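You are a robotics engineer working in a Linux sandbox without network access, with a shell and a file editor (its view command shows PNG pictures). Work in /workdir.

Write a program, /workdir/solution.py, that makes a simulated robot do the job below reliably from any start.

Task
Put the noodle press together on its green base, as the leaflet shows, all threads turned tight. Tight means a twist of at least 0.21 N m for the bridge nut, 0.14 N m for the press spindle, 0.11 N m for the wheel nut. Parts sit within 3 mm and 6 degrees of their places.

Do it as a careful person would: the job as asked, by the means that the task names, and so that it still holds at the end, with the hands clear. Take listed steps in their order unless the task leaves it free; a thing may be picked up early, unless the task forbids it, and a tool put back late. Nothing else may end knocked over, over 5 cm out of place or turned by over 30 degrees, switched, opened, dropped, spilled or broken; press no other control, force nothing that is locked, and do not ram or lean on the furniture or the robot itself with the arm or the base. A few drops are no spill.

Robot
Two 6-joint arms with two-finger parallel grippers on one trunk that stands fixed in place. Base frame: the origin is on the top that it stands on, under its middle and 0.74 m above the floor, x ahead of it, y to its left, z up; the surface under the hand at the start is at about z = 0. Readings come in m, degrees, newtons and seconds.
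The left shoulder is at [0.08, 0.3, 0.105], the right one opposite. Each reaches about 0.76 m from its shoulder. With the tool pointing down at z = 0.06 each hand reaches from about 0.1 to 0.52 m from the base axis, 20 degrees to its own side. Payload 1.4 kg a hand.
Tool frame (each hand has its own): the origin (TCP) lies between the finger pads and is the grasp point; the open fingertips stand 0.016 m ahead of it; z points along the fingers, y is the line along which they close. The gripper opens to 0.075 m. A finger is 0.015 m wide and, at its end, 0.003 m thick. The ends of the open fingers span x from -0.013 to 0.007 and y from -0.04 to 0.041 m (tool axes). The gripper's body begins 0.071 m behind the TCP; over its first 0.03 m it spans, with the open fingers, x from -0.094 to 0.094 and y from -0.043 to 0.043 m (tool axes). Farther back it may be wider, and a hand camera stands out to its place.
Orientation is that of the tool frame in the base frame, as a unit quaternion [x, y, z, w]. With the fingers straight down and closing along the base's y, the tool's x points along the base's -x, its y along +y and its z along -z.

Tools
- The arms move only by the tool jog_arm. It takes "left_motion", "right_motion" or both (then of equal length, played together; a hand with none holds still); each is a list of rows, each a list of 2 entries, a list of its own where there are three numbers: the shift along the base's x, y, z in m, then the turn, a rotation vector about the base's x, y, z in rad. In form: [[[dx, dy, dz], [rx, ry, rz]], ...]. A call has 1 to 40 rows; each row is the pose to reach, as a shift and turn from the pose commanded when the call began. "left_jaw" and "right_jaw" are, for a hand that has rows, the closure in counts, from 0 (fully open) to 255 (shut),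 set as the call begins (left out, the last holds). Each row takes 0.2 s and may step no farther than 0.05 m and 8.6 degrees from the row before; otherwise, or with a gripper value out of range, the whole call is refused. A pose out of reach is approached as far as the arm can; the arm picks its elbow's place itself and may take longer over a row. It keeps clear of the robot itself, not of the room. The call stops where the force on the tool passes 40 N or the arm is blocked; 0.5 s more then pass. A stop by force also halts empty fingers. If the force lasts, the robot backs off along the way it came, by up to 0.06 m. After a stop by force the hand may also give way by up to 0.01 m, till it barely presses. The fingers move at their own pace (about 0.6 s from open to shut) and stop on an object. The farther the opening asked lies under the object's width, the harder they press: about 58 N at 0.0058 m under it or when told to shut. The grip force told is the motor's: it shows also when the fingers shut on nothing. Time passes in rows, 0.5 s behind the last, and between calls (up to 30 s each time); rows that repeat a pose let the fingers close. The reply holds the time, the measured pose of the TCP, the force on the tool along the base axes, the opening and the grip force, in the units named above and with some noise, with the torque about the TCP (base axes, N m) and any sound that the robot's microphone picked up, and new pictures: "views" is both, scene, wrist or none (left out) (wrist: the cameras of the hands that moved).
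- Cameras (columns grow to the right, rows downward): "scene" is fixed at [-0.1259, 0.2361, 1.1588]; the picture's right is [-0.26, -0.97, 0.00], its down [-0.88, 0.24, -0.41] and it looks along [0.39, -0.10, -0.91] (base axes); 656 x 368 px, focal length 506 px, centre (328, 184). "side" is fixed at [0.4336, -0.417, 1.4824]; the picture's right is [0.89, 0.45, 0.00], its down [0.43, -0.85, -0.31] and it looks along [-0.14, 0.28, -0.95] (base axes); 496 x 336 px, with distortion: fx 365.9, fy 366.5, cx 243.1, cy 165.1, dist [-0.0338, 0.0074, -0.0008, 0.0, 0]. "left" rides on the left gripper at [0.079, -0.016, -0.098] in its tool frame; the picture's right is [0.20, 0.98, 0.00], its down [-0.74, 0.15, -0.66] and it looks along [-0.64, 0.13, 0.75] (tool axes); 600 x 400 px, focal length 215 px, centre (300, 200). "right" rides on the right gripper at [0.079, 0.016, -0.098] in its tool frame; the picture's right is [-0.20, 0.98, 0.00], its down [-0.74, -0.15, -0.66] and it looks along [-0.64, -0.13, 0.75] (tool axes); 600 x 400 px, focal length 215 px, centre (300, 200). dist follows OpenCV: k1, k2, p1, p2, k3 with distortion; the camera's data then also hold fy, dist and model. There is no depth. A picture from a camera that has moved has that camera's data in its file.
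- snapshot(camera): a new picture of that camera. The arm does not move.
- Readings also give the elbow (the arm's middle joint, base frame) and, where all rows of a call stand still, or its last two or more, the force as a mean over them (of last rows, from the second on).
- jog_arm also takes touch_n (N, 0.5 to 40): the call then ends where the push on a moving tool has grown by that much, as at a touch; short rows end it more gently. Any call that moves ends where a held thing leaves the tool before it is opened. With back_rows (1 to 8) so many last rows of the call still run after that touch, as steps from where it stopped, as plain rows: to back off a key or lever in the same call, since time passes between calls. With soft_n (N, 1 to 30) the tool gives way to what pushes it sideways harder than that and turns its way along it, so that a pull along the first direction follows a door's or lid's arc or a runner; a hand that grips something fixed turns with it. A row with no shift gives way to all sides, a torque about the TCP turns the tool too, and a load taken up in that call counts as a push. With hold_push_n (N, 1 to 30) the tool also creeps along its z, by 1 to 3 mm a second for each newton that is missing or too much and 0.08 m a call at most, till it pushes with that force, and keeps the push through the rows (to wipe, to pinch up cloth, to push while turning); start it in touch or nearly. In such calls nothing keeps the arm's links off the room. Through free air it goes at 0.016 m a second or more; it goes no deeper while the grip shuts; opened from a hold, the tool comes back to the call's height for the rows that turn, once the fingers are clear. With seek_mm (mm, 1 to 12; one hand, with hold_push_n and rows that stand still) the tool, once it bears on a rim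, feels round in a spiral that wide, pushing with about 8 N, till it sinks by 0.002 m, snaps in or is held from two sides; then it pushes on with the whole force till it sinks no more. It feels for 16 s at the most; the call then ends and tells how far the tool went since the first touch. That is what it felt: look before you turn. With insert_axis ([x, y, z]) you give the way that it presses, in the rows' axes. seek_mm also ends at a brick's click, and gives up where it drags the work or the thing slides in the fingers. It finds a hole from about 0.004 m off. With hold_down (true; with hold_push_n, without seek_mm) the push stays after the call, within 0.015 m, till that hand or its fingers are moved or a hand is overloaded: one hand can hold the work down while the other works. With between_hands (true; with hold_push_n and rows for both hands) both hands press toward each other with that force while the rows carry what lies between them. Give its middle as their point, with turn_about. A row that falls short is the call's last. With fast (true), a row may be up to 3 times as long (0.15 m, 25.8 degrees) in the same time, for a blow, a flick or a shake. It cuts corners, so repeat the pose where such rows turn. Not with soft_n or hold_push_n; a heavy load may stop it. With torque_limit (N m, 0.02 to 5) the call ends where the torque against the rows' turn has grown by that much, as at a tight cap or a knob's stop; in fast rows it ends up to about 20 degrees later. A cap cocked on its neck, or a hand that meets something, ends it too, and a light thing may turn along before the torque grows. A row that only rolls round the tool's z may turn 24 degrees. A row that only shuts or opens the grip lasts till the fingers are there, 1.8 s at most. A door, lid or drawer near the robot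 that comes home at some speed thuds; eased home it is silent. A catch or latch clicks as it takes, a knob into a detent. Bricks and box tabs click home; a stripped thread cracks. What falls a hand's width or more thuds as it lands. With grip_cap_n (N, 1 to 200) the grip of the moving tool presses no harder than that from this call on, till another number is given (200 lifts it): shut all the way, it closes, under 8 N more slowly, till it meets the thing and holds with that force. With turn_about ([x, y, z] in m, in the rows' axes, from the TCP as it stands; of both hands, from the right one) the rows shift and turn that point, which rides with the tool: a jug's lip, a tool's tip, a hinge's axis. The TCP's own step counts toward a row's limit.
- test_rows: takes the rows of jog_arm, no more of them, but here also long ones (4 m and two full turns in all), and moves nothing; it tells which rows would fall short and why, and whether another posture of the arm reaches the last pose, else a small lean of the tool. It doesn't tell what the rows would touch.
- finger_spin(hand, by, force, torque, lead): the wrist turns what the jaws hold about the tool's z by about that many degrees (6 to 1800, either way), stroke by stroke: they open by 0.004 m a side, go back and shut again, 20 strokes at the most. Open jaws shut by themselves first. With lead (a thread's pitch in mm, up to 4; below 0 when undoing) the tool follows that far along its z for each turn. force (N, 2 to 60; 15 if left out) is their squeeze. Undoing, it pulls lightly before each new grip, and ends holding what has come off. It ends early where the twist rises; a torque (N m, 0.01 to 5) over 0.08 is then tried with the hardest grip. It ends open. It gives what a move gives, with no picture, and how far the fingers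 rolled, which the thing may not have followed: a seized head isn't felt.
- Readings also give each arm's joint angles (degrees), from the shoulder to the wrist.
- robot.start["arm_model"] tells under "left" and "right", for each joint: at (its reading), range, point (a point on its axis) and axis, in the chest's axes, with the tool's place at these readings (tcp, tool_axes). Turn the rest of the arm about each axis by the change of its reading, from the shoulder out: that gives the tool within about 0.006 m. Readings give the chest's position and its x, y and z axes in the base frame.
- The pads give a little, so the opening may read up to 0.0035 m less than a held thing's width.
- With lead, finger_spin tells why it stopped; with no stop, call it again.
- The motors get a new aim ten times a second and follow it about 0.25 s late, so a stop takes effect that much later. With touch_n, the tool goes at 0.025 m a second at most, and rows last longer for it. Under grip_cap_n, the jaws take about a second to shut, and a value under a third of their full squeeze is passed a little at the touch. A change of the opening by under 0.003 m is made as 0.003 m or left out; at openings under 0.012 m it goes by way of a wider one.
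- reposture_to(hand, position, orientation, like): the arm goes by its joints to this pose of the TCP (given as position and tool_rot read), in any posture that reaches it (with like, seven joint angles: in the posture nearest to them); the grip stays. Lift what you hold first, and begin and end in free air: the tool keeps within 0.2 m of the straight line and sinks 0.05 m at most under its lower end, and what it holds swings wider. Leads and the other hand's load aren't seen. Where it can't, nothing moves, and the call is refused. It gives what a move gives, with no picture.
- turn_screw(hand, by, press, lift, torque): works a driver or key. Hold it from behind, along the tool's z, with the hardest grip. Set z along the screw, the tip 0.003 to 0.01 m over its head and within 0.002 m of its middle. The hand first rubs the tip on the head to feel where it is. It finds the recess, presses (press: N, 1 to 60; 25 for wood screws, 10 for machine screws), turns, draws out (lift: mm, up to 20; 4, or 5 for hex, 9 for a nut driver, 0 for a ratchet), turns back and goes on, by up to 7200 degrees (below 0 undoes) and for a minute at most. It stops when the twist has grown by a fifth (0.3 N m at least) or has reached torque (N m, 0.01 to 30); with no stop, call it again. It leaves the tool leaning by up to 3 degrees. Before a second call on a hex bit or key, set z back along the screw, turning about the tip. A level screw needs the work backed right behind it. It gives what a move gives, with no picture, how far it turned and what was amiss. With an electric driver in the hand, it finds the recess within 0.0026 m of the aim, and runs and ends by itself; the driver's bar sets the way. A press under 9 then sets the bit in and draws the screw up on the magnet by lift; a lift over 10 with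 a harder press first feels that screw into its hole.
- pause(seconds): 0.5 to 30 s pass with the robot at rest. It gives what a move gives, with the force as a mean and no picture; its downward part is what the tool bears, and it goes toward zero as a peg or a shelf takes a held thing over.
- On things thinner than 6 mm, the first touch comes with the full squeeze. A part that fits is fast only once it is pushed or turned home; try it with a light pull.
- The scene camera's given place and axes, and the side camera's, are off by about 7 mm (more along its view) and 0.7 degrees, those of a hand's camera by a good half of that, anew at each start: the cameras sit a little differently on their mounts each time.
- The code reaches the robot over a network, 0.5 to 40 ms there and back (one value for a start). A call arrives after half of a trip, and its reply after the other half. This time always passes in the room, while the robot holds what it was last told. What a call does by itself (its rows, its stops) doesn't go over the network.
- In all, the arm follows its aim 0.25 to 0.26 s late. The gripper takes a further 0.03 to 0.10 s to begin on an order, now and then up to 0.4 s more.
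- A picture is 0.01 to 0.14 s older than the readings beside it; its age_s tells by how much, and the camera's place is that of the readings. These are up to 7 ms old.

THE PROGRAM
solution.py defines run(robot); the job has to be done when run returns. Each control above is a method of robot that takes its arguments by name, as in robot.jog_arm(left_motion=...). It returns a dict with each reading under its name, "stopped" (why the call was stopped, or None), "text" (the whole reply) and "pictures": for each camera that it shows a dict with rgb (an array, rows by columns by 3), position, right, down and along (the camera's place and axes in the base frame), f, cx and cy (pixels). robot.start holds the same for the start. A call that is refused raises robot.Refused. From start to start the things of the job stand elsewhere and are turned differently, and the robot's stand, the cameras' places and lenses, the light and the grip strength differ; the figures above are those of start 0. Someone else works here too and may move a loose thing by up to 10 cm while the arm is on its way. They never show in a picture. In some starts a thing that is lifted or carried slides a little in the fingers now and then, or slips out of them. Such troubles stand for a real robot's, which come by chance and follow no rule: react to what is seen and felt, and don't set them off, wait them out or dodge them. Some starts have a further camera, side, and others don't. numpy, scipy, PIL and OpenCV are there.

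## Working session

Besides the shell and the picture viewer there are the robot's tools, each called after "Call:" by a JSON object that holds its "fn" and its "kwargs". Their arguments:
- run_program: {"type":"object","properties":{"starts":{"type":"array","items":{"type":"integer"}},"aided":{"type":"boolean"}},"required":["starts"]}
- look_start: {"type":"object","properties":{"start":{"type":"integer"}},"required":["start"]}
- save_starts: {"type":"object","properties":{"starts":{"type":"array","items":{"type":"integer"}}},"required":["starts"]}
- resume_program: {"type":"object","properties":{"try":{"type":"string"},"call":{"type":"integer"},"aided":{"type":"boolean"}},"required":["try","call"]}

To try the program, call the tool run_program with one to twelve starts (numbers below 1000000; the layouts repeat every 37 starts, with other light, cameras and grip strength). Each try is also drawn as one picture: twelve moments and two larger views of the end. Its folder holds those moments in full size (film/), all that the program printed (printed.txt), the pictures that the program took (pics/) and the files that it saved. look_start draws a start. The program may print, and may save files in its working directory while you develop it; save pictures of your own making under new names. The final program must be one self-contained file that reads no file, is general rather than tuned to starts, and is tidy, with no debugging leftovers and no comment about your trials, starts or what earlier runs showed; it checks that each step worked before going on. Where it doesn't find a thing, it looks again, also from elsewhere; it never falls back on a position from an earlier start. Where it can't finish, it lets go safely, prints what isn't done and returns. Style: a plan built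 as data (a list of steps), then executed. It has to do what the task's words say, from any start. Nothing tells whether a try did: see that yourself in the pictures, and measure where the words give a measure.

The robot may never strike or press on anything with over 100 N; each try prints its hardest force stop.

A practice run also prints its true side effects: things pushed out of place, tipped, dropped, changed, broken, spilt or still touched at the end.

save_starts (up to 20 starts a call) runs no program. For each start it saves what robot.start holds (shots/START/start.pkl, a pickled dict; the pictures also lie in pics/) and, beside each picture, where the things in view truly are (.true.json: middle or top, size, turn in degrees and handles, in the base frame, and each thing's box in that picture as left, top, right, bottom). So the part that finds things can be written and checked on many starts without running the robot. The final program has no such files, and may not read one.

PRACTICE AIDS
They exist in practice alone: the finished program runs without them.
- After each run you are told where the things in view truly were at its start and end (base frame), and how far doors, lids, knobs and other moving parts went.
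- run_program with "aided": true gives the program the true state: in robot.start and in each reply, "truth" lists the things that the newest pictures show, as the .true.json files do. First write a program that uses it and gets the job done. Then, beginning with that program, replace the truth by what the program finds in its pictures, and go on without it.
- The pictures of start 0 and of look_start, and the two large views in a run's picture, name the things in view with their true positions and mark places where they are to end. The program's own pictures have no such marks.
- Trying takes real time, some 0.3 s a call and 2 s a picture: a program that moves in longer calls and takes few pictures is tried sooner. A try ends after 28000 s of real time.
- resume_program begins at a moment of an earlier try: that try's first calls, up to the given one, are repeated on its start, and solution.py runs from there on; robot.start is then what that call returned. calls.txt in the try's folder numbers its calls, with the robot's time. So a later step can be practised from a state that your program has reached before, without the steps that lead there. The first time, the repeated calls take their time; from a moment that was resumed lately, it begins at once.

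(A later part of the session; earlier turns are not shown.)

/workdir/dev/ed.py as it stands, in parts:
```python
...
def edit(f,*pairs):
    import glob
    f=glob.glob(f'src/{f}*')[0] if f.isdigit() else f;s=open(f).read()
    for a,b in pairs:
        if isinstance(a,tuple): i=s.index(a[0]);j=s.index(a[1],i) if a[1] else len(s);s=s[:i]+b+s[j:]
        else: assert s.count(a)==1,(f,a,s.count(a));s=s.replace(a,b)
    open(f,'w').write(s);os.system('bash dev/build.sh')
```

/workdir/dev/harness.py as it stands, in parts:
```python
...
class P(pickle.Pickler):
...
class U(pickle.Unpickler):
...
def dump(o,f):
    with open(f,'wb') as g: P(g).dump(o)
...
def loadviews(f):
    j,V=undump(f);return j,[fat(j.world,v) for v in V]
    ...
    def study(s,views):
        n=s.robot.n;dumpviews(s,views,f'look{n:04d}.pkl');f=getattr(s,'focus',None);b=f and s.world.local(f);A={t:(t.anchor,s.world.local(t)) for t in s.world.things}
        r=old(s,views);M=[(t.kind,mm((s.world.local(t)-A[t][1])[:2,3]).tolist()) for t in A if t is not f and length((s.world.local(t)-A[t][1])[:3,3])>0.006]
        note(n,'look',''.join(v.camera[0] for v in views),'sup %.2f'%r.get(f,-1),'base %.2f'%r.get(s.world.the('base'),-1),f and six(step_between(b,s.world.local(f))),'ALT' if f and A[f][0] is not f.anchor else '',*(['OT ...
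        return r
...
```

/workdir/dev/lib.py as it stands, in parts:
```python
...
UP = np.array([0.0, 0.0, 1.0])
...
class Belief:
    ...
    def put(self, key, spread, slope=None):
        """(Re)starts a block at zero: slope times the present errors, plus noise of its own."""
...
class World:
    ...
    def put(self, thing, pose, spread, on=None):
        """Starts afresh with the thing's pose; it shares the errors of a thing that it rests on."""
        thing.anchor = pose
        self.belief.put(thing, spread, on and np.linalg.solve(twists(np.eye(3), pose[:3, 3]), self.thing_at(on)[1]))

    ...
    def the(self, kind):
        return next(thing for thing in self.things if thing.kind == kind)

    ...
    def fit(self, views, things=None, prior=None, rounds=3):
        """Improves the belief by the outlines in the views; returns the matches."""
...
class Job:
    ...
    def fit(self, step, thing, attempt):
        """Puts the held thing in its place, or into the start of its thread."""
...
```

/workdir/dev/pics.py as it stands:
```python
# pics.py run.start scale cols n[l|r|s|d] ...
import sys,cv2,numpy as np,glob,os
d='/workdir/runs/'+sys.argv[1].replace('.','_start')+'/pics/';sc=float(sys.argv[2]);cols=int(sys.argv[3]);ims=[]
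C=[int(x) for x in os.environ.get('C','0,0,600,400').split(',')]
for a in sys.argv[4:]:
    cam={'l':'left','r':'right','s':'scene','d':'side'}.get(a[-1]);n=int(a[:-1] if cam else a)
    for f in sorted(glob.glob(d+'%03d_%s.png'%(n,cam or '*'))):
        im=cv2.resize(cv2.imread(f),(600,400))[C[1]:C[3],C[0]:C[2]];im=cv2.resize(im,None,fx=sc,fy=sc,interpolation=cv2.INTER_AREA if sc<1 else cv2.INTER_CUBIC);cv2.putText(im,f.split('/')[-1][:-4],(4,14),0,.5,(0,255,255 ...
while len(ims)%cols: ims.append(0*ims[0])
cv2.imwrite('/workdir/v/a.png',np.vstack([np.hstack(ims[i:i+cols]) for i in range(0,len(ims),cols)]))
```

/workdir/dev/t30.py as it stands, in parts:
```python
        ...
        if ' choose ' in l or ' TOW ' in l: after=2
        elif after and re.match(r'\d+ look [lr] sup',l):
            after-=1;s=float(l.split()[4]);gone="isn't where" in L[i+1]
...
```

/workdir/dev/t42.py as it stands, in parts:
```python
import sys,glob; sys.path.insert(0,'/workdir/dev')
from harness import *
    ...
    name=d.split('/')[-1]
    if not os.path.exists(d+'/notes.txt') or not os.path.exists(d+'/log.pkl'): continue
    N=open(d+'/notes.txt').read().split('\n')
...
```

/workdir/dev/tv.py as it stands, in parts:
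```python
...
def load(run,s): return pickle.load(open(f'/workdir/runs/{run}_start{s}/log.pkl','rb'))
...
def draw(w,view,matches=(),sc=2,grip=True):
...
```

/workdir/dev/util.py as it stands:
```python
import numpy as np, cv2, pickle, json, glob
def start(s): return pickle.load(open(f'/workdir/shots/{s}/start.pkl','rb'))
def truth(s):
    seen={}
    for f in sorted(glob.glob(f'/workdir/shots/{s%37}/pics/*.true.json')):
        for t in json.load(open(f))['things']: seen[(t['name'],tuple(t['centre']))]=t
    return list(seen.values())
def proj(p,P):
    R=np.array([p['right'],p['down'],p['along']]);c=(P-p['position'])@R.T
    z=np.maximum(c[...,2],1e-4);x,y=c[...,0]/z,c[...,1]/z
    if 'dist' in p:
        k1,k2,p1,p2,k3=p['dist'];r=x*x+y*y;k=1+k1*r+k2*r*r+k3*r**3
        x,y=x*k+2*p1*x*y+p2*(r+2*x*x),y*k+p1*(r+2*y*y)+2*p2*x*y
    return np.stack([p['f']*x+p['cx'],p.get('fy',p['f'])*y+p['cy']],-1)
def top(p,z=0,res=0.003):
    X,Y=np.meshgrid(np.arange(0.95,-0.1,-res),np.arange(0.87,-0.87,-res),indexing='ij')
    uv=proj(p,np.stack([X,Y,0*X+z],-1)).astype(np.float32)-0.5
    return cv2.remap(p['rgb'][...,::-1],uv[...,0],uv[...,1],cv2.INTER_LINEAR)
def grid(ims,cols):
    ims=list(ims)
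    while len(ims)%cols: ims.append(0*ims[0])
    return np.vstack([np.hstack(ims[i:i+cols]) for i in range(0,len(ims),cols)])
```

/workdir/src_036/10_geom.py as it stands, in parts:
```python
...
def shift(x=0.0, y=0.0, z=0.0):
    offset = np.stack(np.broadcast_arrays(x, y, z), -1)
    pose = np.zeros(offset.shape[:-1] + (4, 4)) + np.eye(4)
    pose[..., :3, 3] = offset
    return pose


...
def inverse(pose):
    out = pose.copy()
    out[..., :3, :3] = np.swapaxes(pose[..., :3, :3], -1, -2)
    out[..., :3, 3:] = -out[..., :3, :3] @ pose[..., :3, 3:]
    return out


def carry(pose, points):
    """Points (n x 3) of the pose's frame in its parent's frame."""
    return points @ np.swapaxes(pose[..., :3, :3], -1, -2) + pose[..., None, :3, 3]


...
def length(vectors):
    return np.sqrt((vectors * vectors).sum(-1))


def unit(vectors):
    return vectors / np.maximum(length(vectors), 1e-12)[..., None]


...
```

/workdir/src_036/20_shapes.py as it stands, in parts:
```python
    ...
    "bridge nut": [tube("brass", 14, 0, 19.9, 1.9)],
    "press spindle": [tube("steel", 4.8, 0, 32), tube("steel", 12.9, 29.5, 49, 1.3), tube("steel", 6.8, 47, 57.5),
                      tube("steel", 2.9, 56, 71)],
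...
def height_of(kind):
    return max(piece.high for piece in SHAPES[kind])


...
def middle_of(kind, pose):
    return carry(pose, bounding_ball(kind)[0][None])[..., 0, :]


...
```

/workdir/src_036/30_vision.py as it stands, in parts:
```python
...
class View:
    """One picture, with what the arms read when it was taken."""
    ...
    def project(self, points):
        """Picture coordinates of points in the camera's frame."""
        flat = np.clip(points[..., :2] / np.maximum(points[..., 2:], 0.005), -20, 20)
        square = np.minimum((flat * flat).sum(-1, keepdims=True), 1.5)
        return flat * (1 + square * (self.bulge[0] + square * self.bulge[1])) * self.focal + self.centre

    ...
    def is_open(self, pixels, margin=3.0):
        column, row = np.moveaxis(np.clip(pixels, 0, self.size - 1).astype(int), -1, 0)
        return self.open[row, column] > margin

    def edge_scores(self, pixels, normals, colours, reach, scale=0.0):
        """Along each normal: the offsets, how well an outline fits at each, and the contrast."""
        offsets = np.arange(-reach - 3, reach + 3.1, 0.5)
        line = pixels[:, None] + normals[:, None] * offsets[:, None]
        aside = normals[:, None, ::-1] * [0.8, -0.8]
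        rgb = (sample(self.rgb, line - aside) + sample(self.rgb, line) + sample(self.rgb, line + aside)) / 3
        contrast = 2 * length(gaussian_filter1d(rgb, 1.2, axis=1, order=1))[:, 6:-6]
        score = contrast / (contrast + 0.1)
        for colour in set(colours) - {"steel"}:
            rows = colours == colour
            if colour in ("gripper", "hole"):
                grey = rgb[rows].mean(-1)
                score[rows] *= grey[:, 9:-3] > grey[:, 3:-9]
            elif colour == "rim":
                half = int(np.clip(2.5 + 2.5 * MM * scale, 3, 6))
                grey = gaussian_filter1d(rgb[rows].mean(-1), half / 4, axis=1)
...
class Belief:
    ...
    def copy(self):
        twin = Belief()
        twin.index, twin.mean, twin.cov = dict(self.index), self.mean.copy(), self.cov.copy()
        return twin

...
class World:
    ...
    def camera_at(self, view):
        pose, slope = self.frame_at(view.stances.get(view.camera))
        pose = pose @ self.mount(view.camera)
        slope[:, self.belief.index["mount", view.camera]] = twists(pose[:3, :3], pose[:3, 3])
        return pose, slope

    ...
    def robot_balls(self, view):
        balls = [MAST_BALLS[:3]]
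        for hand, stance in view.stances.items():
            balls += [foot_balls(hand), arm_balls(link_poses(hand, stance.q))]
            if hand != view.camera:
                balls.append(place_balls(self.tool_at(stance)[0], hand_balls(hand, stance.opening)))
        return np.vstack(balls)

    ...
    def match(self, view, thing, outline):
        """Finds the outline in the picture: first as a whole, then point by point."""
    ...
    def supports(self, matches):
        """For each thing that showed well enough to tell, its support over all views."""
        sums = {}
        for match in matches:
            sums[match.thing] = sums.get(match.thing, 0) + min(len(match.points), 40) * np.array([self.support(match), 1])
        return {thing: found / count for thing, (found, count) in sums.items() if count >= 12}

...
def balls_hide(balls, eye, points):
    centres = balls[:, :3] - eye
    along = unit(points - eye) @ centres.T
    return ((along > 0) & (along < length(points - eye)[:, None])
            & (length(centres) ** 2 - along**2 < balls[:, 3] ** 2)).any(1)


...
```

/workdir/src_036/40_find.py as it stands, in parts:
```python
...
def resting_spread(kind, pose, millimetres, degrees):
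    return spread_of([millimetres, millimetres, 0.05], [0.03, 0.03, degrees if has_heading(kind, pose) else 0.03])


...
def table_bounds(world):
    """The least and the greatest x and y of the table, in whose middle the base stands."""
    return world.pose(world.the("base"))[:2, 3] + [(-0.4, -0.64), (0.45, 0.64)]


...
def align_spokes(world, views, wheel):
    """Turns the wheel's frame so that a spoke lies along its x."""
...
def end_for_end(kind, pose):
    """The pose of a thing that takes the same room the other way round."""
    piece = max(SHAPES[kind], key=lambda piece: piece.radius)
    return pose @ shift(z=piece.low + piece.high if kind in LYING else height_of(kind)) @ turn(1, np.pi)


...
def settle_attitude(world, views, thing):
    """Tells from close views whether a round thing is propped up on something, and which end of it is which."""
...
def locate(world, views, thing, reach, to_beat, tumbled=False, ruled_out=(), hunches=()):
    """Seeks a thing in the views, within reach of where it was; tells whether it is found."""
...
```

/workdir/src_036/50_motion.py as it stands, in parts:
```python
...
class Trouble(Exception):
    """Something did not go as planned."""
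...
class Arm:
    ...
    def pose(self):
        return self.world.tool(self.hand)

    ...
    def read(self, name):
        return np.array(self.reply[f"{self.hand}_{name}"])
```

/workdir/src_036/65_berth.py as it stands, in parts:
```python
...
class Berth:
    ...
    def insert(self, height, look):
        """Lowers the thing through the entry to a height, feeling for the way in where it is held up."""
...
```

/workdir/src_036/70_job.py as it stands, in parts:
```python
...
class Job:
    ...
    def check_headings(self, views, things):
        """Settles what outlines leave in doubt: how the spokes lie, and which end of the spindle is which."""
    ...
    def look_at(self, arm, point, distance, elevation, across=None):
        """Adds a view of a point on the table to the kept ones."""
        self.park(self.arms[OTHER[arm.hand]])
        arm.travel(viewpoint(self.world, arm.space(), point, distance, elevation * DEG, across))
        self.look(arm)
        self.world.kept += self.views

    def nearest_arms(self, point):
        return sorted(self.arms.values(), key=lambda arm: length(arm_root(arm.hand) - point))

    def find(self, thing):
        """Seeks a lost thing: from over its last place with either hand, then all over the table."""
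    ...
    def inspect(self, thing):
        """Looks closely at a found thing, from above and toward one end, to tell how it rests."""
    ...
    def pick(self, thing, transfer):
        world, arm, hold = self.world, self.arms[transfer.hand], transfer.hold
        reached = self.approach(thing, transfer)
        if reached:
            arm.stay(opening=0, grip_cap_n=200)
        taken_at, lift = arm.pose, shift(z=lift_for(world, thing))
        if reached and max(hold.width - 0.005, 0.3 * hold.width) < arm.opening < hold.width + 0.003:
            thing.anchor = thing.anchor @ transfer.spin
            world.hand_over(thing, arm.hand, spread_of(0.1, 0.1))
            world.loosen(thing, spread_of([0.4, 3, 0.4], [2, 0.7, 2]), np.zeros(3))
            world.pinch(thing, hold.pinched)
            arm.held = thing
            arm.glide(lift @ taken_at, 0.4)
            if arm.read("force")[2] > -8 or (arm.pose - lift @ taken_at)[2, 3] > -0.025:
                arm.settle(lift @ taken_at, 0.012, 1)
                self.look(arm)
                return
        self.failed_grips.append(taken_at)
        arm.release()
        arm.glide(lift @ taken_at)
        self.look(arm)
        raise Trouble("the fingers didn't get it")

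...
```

View /workdir/v/a.png

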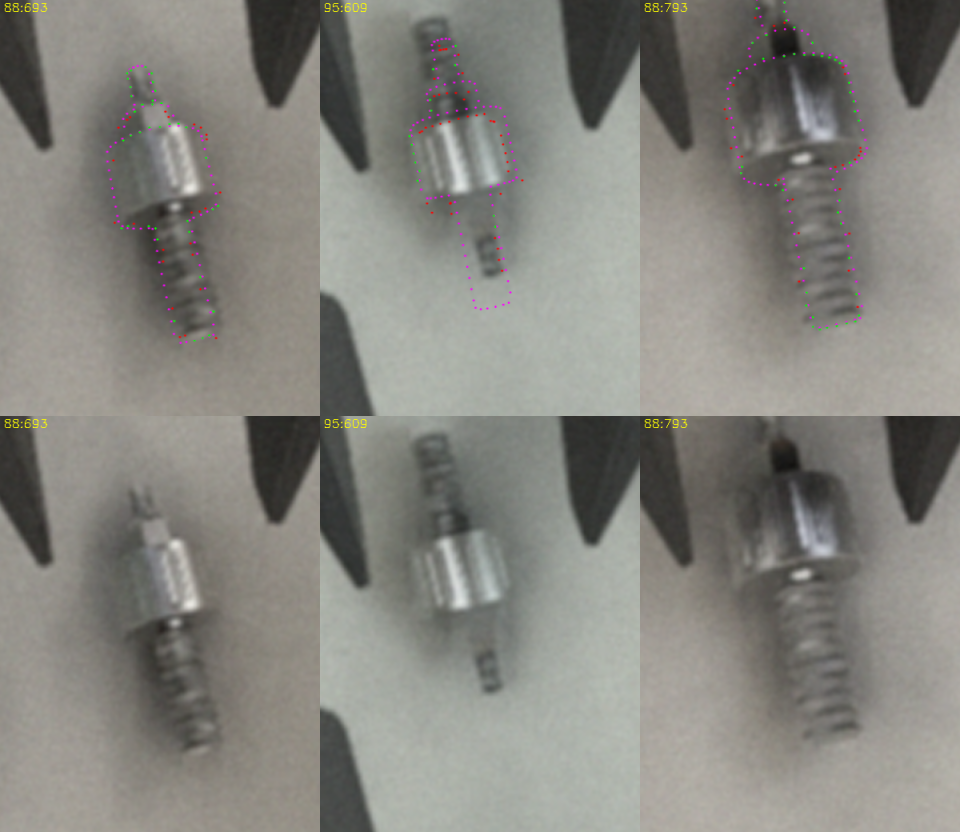

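```bash
cd /workdir/dev && export OMP_NUM_THREADS=1 && cat > t43.py <<'E'
# dataset of close looks at the lying spindle, with the pose it was last believed in before a good pick
import sys,glob; sys.path.insert(0,'/workdir/dev')
from harness import *
out=[]
for d in sorted(glob.glob('/workdir/runs/03[1346]_start*')):
    N=open(d+'/notes.txt').read()
    if 'STEP 15' not in N: continue
    N=N[N.index('STEP 14'):N.index('STEP 15')].split('\n');looks=[]
    for l in N:
        if re.match(r'\d+ look [lr] ',l): looks.append(int(l.split()[0]))
        if 'STATE picked' in l:
            looks=looks[:-1]
            try:
                j,V=loadviews(f'{d}/look{looks[-1]:04d}.pkl');t=j.world.the('press spindle');j.wanted=t;s=j.study(V).get(t);ref=j.world.pose(t)
                if abs(ref[2,2])<.5: out+=[(d,n,ref) for n in looks]
            except Exception as e: print(d,e)
            looks=[]
        if 'slipped' in l or "didn't get" in l: looks=[]
pickle.dump(out,open('/workdir/cache/spin.pkl','wb'));print(len(out))
E
time python t43.py
cat > t44.py <<'E'
import sys,glob; sys.path.insert(0,'/workdir/dev')
from harness import *
import inspect,textwrap
D=pickle.load(open('/workdir/cache/spin.pkl','rb'));src=textwrap.dedent(inspect.getsource(View.edge_scores));R={}
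F={}
for c in (.1,.06,.04):
    ns={};exec(src.replace('contrast / (contrast + 0.1)',f'contrast / (contrast + np.where(colours=="steel",{c},.1)[:,None])'),lib.__dict__,ns);F[c]=ns['edge_scores']
for d,n,ref in D:
    j,V=loadviews(f'{d}/look{n:04d}.pkl');w=j.world;t=w.the('press spindle');t.lost=True;w.fit(V);t.lost=False;B=w.belief
    sight=(w.camera_at(V[0])[0][:3,3]-middle_of(t.kind,ref))
    for c in F:
        View.edge_scores=F[c];s=[]
        for p in (ref,end_for_end(t.kind,ref),shift(*np.cross(UP,ref[:3,2])*.035)@ref):
            w.belief=B.copy();w.put(t,p,resting_spread(t.kind,p,2,4));s.append(w.supports(w.fit(V,[t])).get(t,0))
        R.setdefault(c,[]).append([*s,abs(unit(sight)@ref[:3,2]),length(sight)])
for c in R:
    r=np.array(R[c]);m=r[:,0]-r[:,1];P=lambda x:np.percentile(x,[0,3,10,50,90,100]).round(2)
    print(c,'sup',P(r[:,0]),'empty',P(r[:,2]))
    for lo,hi in ((0,.5),(.5,.7),(.7,1)):
        k=(r[:,3]>=lo)&(r[:,3]<hi)&(r[:,4]<.25);print('   cos',lo,k.sum(),P(m[k]),(m[k]<-.03).sum(),(m[k]<.03).sum())
E
time python t44.py
```

```text
159
0.1 sup [0.   0.37 0.41 0.59 0.73 0.83] empty [0.   0.   0.   0.   0.03 0.07]
   cos 0 86 [0.   0.02 0.1  0.2  0.3  0.56] 0 4
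   cos 0.5 14 [0.   0.01 0.02 0.13 0.21 0.25] 0 4
   cos 0.7 46 [-0.14  0.02  0.05  0.11  0.22  0.28] 1 3
0.06 sup [0.   0.46 0.53 0.69 0.8  0.88] empty [0.   0.   0.   0.02 0.08 0.16]
   cos 0 86 [-0.01  0.01  0.07  0.18  0.27  0.41] 0 5
   cos 0.5 14 [-0.03 -0.02  0.    0.13  0.2   0.22] 1 4
   cos 0.7 46 [-0.01  0.01  0.03  0.1   0.18  0.25] 0 7
0.04 sup [0.   0.53 0.6  0.74 0.84 0.9 ] empty [0.   0.   0.   0.06 0.2  0.41]
   cos 0 86 [-0.03  0.01  0.09  0.17  0.24  0.31] 1 5
   cos 0.5 14 [-0.08 -0.07 -0.05  0.11  0.16  0.17] 3 4
   cos 0.7 46 [-0.01 -0.    0.    0.11  0.19  0.21] 0 11
real	0m14.148s
user	0m13.934s
sys	0m0.052s

real	0m54.540s
user	0m54.137s
sys	0m0.176s
```

```bash
cd /workdir/dev && export OMP_NUM_THREADS=1 && cat > /tmp/e.py <<'E'
from ed import edit
edit('30',("score = contrast / (contrast + 0.1)\n","score = contrast / (contrast + np.where(colours == \"steel\", 0.06, 0.1)[:, None])\n"))
edit('70',
("        self.check_headings(world.kept, world.present)\n","        align_spokes(world, world.kept, world.the(\"hand wheel\"))\n"),
("""        changed |= self.check_headings(views, [thing for thing in supports if supports[thing] > 0.3])
""","""            if thing.kind == "hand wheel" and not thing.holder and (support > 0.3 or changed):
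                align_spokes(world, views, thing)
"""),
(("    def check_headings","    def find_on_base"),""),
("""            world.kept = []
            if thing.kind in TUMBLING:
                self.inspect(thing)
        finally:
            world.kept = []
""","""        finally:
            world.kept = []
        if thing.kind in TUMBLING:
            self.inspect(thing)
"""),
(("    def inspect","    # ------------------------------------------------------------ taking"),'''    def inspect(self, thing):
        """Looks closely at a thing, from above and from where its ends differ most, to tell how it rests."""
        world, kind = self.world, thing.kind
        arm = self.nearest_arms(world.pose(thing)[:3, 3])[0]
        with self.keeping_views():
            for distance, elevation in ((0.18, 70), (0.13 + height_of(kind) / 2, 35)):
                pose = world.pose(thing)
                across = pose[:3, 2] if kind in LYING else np.cross(UP, pose[:3, 2])
                self.look_at(arm, middle_of(kind, pose), distance, elevation, across)
                thing.lost = True
                locate(world, world.kept, thing, 0.06, 0.3, True, hunches=[pose])
            if thing.lost:
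                self.ruled_out.append(middle_of(kind, world.pose(thing)))
                raise Trouble("a close look doesn't show it")
            settle_attitude(world, world.kept, thing)

'''),
("""                self.find(thing)
            rise""","""                self.find(thing)
            if thing.kind in LYING:
                self.inspect(thing)
            rise"""),
("""        try:
            for arm in self.nearest_arms(last):""","""        with self.keeping_views():
            for arm in self.nearest_arms(last):"""),
("""        finally:
            world.kept = []
        if thing.kind in TUMBLING""","""        if thing.kind in TUMBLING"""),
("    def gather(self","""    @contextmanager
    def keeping_views(self):
        try:
            yield
        finally:
            self.world.kept = []

    def gather(self"""))
edit('00',("import suppress","import contextmanager, suppress"))
E
PYTHONPATH=. python /tmp/e.py; cat ../src/00_head.py; sed -n '/^def keeping/p;/    def note/,/    def pinch/p' ../src/30_vision.py; sed -n '/^JOINT/p;/^MAST/,+2p;/^def foot_balls/,+3p' ../src/10_geom.py ../src/20_shapes.py; cat t35.py; cd ..; python dev/pics.py 036.68 0.75 3 338 342 379 380; ls runs/036_start68/pics | sed -n '/^33[6-9]\|^34[0-5]\|^37[7-9]\|^380/p' | grep png | tr '\n' ' '
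```

```text
"""Assembles the noodle press on its green base.

The hand cameras find the parts and, from the same pictures, calibrate the arms.  Each step
of PLAN is then planned (hand, grip, way), carried out and checked by sight and by feel.
"""
import re
from collections import namedtuple
from contextlib import contextmanager, suppress
from dataclasses import dataclass
from functools import lru_cache, partial
from itertools import compress, product

import cv2
import numpy as np
from scipy.linalg import cho_factor, cho_solve
from scipy.ndimage import gaussian_filter, gaussian_filter1d, maximum_filter1d
from scipy.spatial.transform import Rotation

MM = 0.001
DEG = np.pi / 180
UP = np.array([0.0, 0.0, 1.0])


    def note(self, reply):
        """Takes in the arms' readings.  Earlier stances are forgotten unless a kept view needs them."""
        for hand in SIDE:
            new, old = Stance(hand, read_joints(hand, reply), reply[hand + "_gripper_width"]), self.stances.get(hand)
            slope, kept = np.zeros((6, len(self.belief.mean))), 0.0
            if old:
                kept = 0.98 * np.exp(-length(new.q - old.q) / 0.5)
                slope[:, self.belief.index[old]] = kept * np.eye(6)
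            error = slope @ self.belief.mean
            self.belief.put(new, STANCE_SPREAD * np.sqrt(1 - kept**2), slope)
            self.belief.mean[self.belief.index[new]] = error
            self.stances = {**self.stances, hand: new}
        needed = {stance for owner in [self, *self.kept] for stance in owner.stances.values()}
        self.belief.drop(*[key for key in self.belief.index if isinstance(key, Stance) and key not in needed])

    def add(self, kind, pose, spread):
        thing = Thing(kind, pose)
        self.things.append(thing)
        self.belief.put(thing, spread)
        return thing

    def put(self, thing, pose, spread, on=None):
        """Starts afresh with the thing's pose; it shares the errors of a thing that it rests on."""
        thing.anchor = pose
        self.belief.put(thing, spread, on and np.linalg.solve(twists(np.eye(3), pose[:3, 3]), self.thing_at(on)[1]))

    def lose(self, thing):
        """From now on the thing's pose only tells over which spot of the table it was last."""
        self.hand_over(thing, None, spread_of(1, 1))
        thing.anchor[2, 3] = 0
        thing.lost, thing.fitted = True, False

    @property
    def present(self):
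        return [thing for thing in self.things if not thing.lost]

    def the(self, kind):
        return next(thing for thing in self.things if thing.kind == kind)

    def hand_over(self, thing, holder, spread):
        """From now on the thing rides with this hand, or stands still."""
        (pose, slope), (frame, frame_slope) = self.thing_at(thing), self.frame_at(self.stances.get(holder))
        thing.anchor, thing.holder = inverse(frame) @ pose, holder
        self.belief.put(thing, spread, np.linalg.solve(twists(frame[:3, :3], pose[:3, 3]), slope - frame_slope))

    def pinch(self, thing, points):
JOINT_LOW = np.array([-148, -85, 26, -88, -80, -118]) * DEG
JOINT_HIGH = np.array([148, 118, 172, 88, 80, 118]) * DEG
JOINT_STIFFNESS = np.array([80.0, 80, 80, 10, 10, 10])
JOINT_AXES = (2, 1, 1, 1, 2, 0)
MAST_BALLS = np.vstack([ball_row((0, 0, 15), (0, 0, 70), (55, 45), 2), ball_row((0, 0, 120), (-40, 0, 600), (45, 110), 7)])


def foot_balls(hand):
    x, y, _ = arm_root(hand) / MM
    return ball_row((x, y, 20), (x + 15, y, 105), 52, 3)

# replays the survey and compares with the layouts
from harness import *
import glob
LAY=pickle.load(open('/workdir/cache/layouts.pk','rb'))
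def one(f):
    j,V=loadviews(f);s=int(f.split('start')[1].split('/')[0]);t0=time.process_time()
    w=j.world;n=sum(len(sightings(w,v,['base'],.6)) for v in V);map_table(w,V);find_leaflet(w,V,w.the('base'));w.add("wall", backward(w.pose(w.the("base"))), spread_of(1, 1));o=[]
    o+=[('was',t.kind,round(float(x),2)) for t,x in w.supports(w.fit(V,rounds=1)).items() if x<.65]+[('late',k) for k in STOCK if paints_of(k) and missing(w,k)]
    if not take_stock(w,V): o.append(('LOST',[t.kind for t in w.things if t.lost]))
    for k,P in LAY[s%37]:
        if k in STOCK:
            e=min(length(middle_of(k,w.pose(t))-middle_of(k,P)) for t in w.things if t.kind==k)
            if e>0.008+.008*(k in LYING): o.append(('OFF',k,round(e*1000)))
    return f.split('/')[3].replace('_start','.')+' b%d %.0fs '%(n,time.process_time()-t0)+str(o)
if __name__=='__main__':
    from multiprocessing import Pool
    F=list({f.split('start')[1]:f for f in sorted(glob.glob(f'/workdir/runs/{sys.argv[1]}/survey.pkl'))}.values())[::-1]
    with Pool(2) as p:
        for r in p.imap(one,F): print(r,flush=True)
337_left.png 337_right.png 340_left.png 340_right.png 379_left.png 
```

```bash
cd /workdir && grep -B14 -A8 "plunger: it slipped" runs/036_start68/notes.txt | cut -c1-170; ls runs/036_start68/pics | grep png | awk -F_ '$1>=325 && $1<=384' | tr '\n' ' '; python dev/pics.py 036.68 0.75 3 $(ls runs/036_start68/pics | grep png | awk -F_ '$1>=330 && $1<=342{print $1 substr($2,1,1)}' | head -6)
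```

```text
300 look lr sup 0.88 base 0.88 [ 0.  -0.  -0.2  0.3 -0.8  0. ] 
302 look lr sup 0.86 base 0.84 [-0.1  0.  -0.   0.2 -0.5  0.2] 
308 inserted [ 1.7 -0.7  0.5] 0 [0.4, 0.4, -1.6] 0.0 52.5 57.6
309 look lr sup 0.84 base 0.87 [ 0.4 -0.3  0.1  0.5  1.  -0.3] 
316 centred [ 2.  -1.   0.1] [ 0.6 -0.2  0.2] [ 2.3 -0.5 -0.5]
320 look lr sup 0.87 base 0.86 [-0.  -0.   0.2  0.2 -0.1 -0. ] 
PLACED dough barrel [-0.  -0.1  0.2] [([0.432, 0.134, 0.116], 0, [0.086, 0.146], 89.0)]
321 STATE done 6 t=532
STEP 7 wooden plunger
323 choose left 45 
326 look l sup 0.98 base -1.00 [-0.3 -0.3 -0.1 -0.   0.   0. ] 
328 look l sup 0.88 base -1.00 [-0.1 -0.1 -0.  -0.   0.1 -0. ] 
332 look l sup 0.03 base -1.00 [ 0.1  0.  -0.1 -0.   0.  -0. ] 
332 STATE picked 0.0 t=553
TROUBLE wooden plunger: it slipped out of the fingers
336 look lr sup -1.00 base 0.83 [ 0.1  0.4  0.1  0.  -0.   0.1] 
336 ON BASE False False [0.433 0.14  0.   ] [([0.031, -0.124, 0.02], 90, [-0.008, 0.049], -65.0)]
336 FIND
336 STATE find t=568
339 look l sup -1.00 base 0.73 [-0.1  0.  -0.   0.   0.   0. ] 
342 look r sup -1.00 base 0.90 [ 0.  0.  0.  0. -0. -0.] 
377 look rrrrrrllllllss sup -1.00 base 0.87 [ 0.  -0.1  0.   0.  -0.   0. ] 
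TROUBLE wooden plunger: it is nowhere to be seen
328_left.png 330_left.png 334_left.png 337_left.png 337_right.png 340_left.png 340_right.png 347_left.png 347_right.png 358_left.png 358_right.png 365_left.png 367_left.png 371_left.png 376_left.png 376_right.png 379_left.png 382_right.png 
```

```bash
cd /workdir/dev && export OMP_NUM_THREADS=1 && (timeout 570 python t35.py '03[46]*' | cut -c1-200)
```

```text
036.98 b8 27s [('OFF', 'press spindle', 16)]
036.95 b8 27s []
036.88 b10 29s [('was', 'barrel yoke', 0.4)]
036.82 b8 26s []
036.76 b6 27s [('late', 'barrel yoke')]
036.75 b9 24s []
036.70 b6 23s []
036.68 b6 23s []
036.51 b9 24s []
036.110 b7 28s [('late', 'tall pillar'), ('OFF', 'press spindle', 19)]
036.106 b7 22s []
036.103 b9 23s []
034.73 b8 28s [('late', 'tall pillar'), ('OFF', 'press spindle', 20)]
034.72 b7 24s [('was', 'dough barrel', 0.65)]
034.69 b7 26s [('OFF', 'press spindle', 16)]
034.67 b6 26s []
034.66 b9 36s [('late', 'barrel yoke')]
034.63 b7 29s []
034.62 b7 33s [('late', 'tall pillar')]
034.41 b9 29s []
034.40 b6 31s [('late', 'short pillar')]
034.39 b5 31s [('was', 'noodle die', 0.52)]
034.38 b7 31s []
034.37 b9 24s []
```

```bash
cd /workdir/dev && export OMP_NUM_THREADS=1 && cat > t45.py <<'E'
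from harness import *
from tv import draw,grid
j,V=loadviews('/workdir/runs/036_start68/look0377.pkl');w=j.world;t=w.the('wooden plunger');j.study(V)
P=np.array([[.031,-.124,.02]]);ims=[]
for v in V:
    c=w.camera_at(v)[0];s=carry(inverse(c),P);px=v.project(s)[0]
    if s[0,2]>0 and 0<px[0]<v.rgb.shape[1] and 0<px[1]<v.rgb.shape[0]:
        print(v.camera,px,length(s),balls_hide(w.robot_balls(v),c[:3,3],P));im=np.ascontiguousarray(draw(w,v,[],1,False));cv2.circle(im,tuple(int(x) for x in px),25,(0,0,255));ims.append(cv2.resize(im,(480,320)))
print(table_bounds(w),w.pose(w.the('base')).round(2))
if ims: cv2.imwrite('/workdir/v/a.png',grid(ims,3))
# coverage of the table by the hand views
X,Y=np.mgrid[0.85:-0.1:-0.05,0.9:-0.91:-0.05];Q=np.c_[X.ravel(),Y.ravel(),0*X.ravel()+.02];n=0
for v in V[:12]:
    c=w.camera_at(v)[0];s=carry(inverse(c),Q);n=n+(s[:,2]>0)*v.is_open(v.project(s))*~balls_hide(w.robot_balls(v),c[:3,3],Q)*(length(s)<.75)
for x,r in zip(X[:,0],n.reshape(X.shape)): print('%5.2f'%x,''.join(str(min(k,9)) for k in r))
E
python t45.py
```

```text
right [ 75.1770225  214.13509096] [0.46824099] [False]
right [ 77.57898829 361.30439403] [0.62638411] [False]
left [594.18797361  74.40471221] [0.56277184] [False]
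left [589.57658173 331.68006432] [0.81760693] [False]
side [391.33575276 157.25412948] [1.21590696] [False]
[[ 0.03253043 -0.50307705]
 [ 0.88253043  0.77692295]] [[ 0.71 -0.71  0.    0.43]
 [ 0.71  0.71 -0.    0.14]
 [-0.    0.    1.   -0.  ]
 [ 0.    0.    0.    1.  ]]
 0.85 0111111113333332223222333332111111100
 0.80 1111222344444433223223344444322211110
 0.75 1122335555554444323234444454444332111
 0.70 1333345555555544343334455544445433321
 0.65 3333444555565553344433444544555533333
 0.60 3333444555666664444444455455555554333
 0.55 3334444555666664444644555544444554433
 0.50 3333444555565554454544555443443444433
 0.45 4333333455555544556554344432123444433
 0.40 4333334455455544656564455211222444433
 0.35 3433335522344334566664445443321344432
 0.30 3454455422244344566655334445521234432
 0.25 3354445433334444566655422223432234433
 0.20 2355444433334444566645321223433245533
 0.15 2244444433344545666544431233333344422
 0.10 1224444333430233344434420233333344222
 0.05 1124443333210112344333110132333444221
-0.00 1113444322210112220222110122222443211
-0.05 1111321111111111110001111111111221111
```

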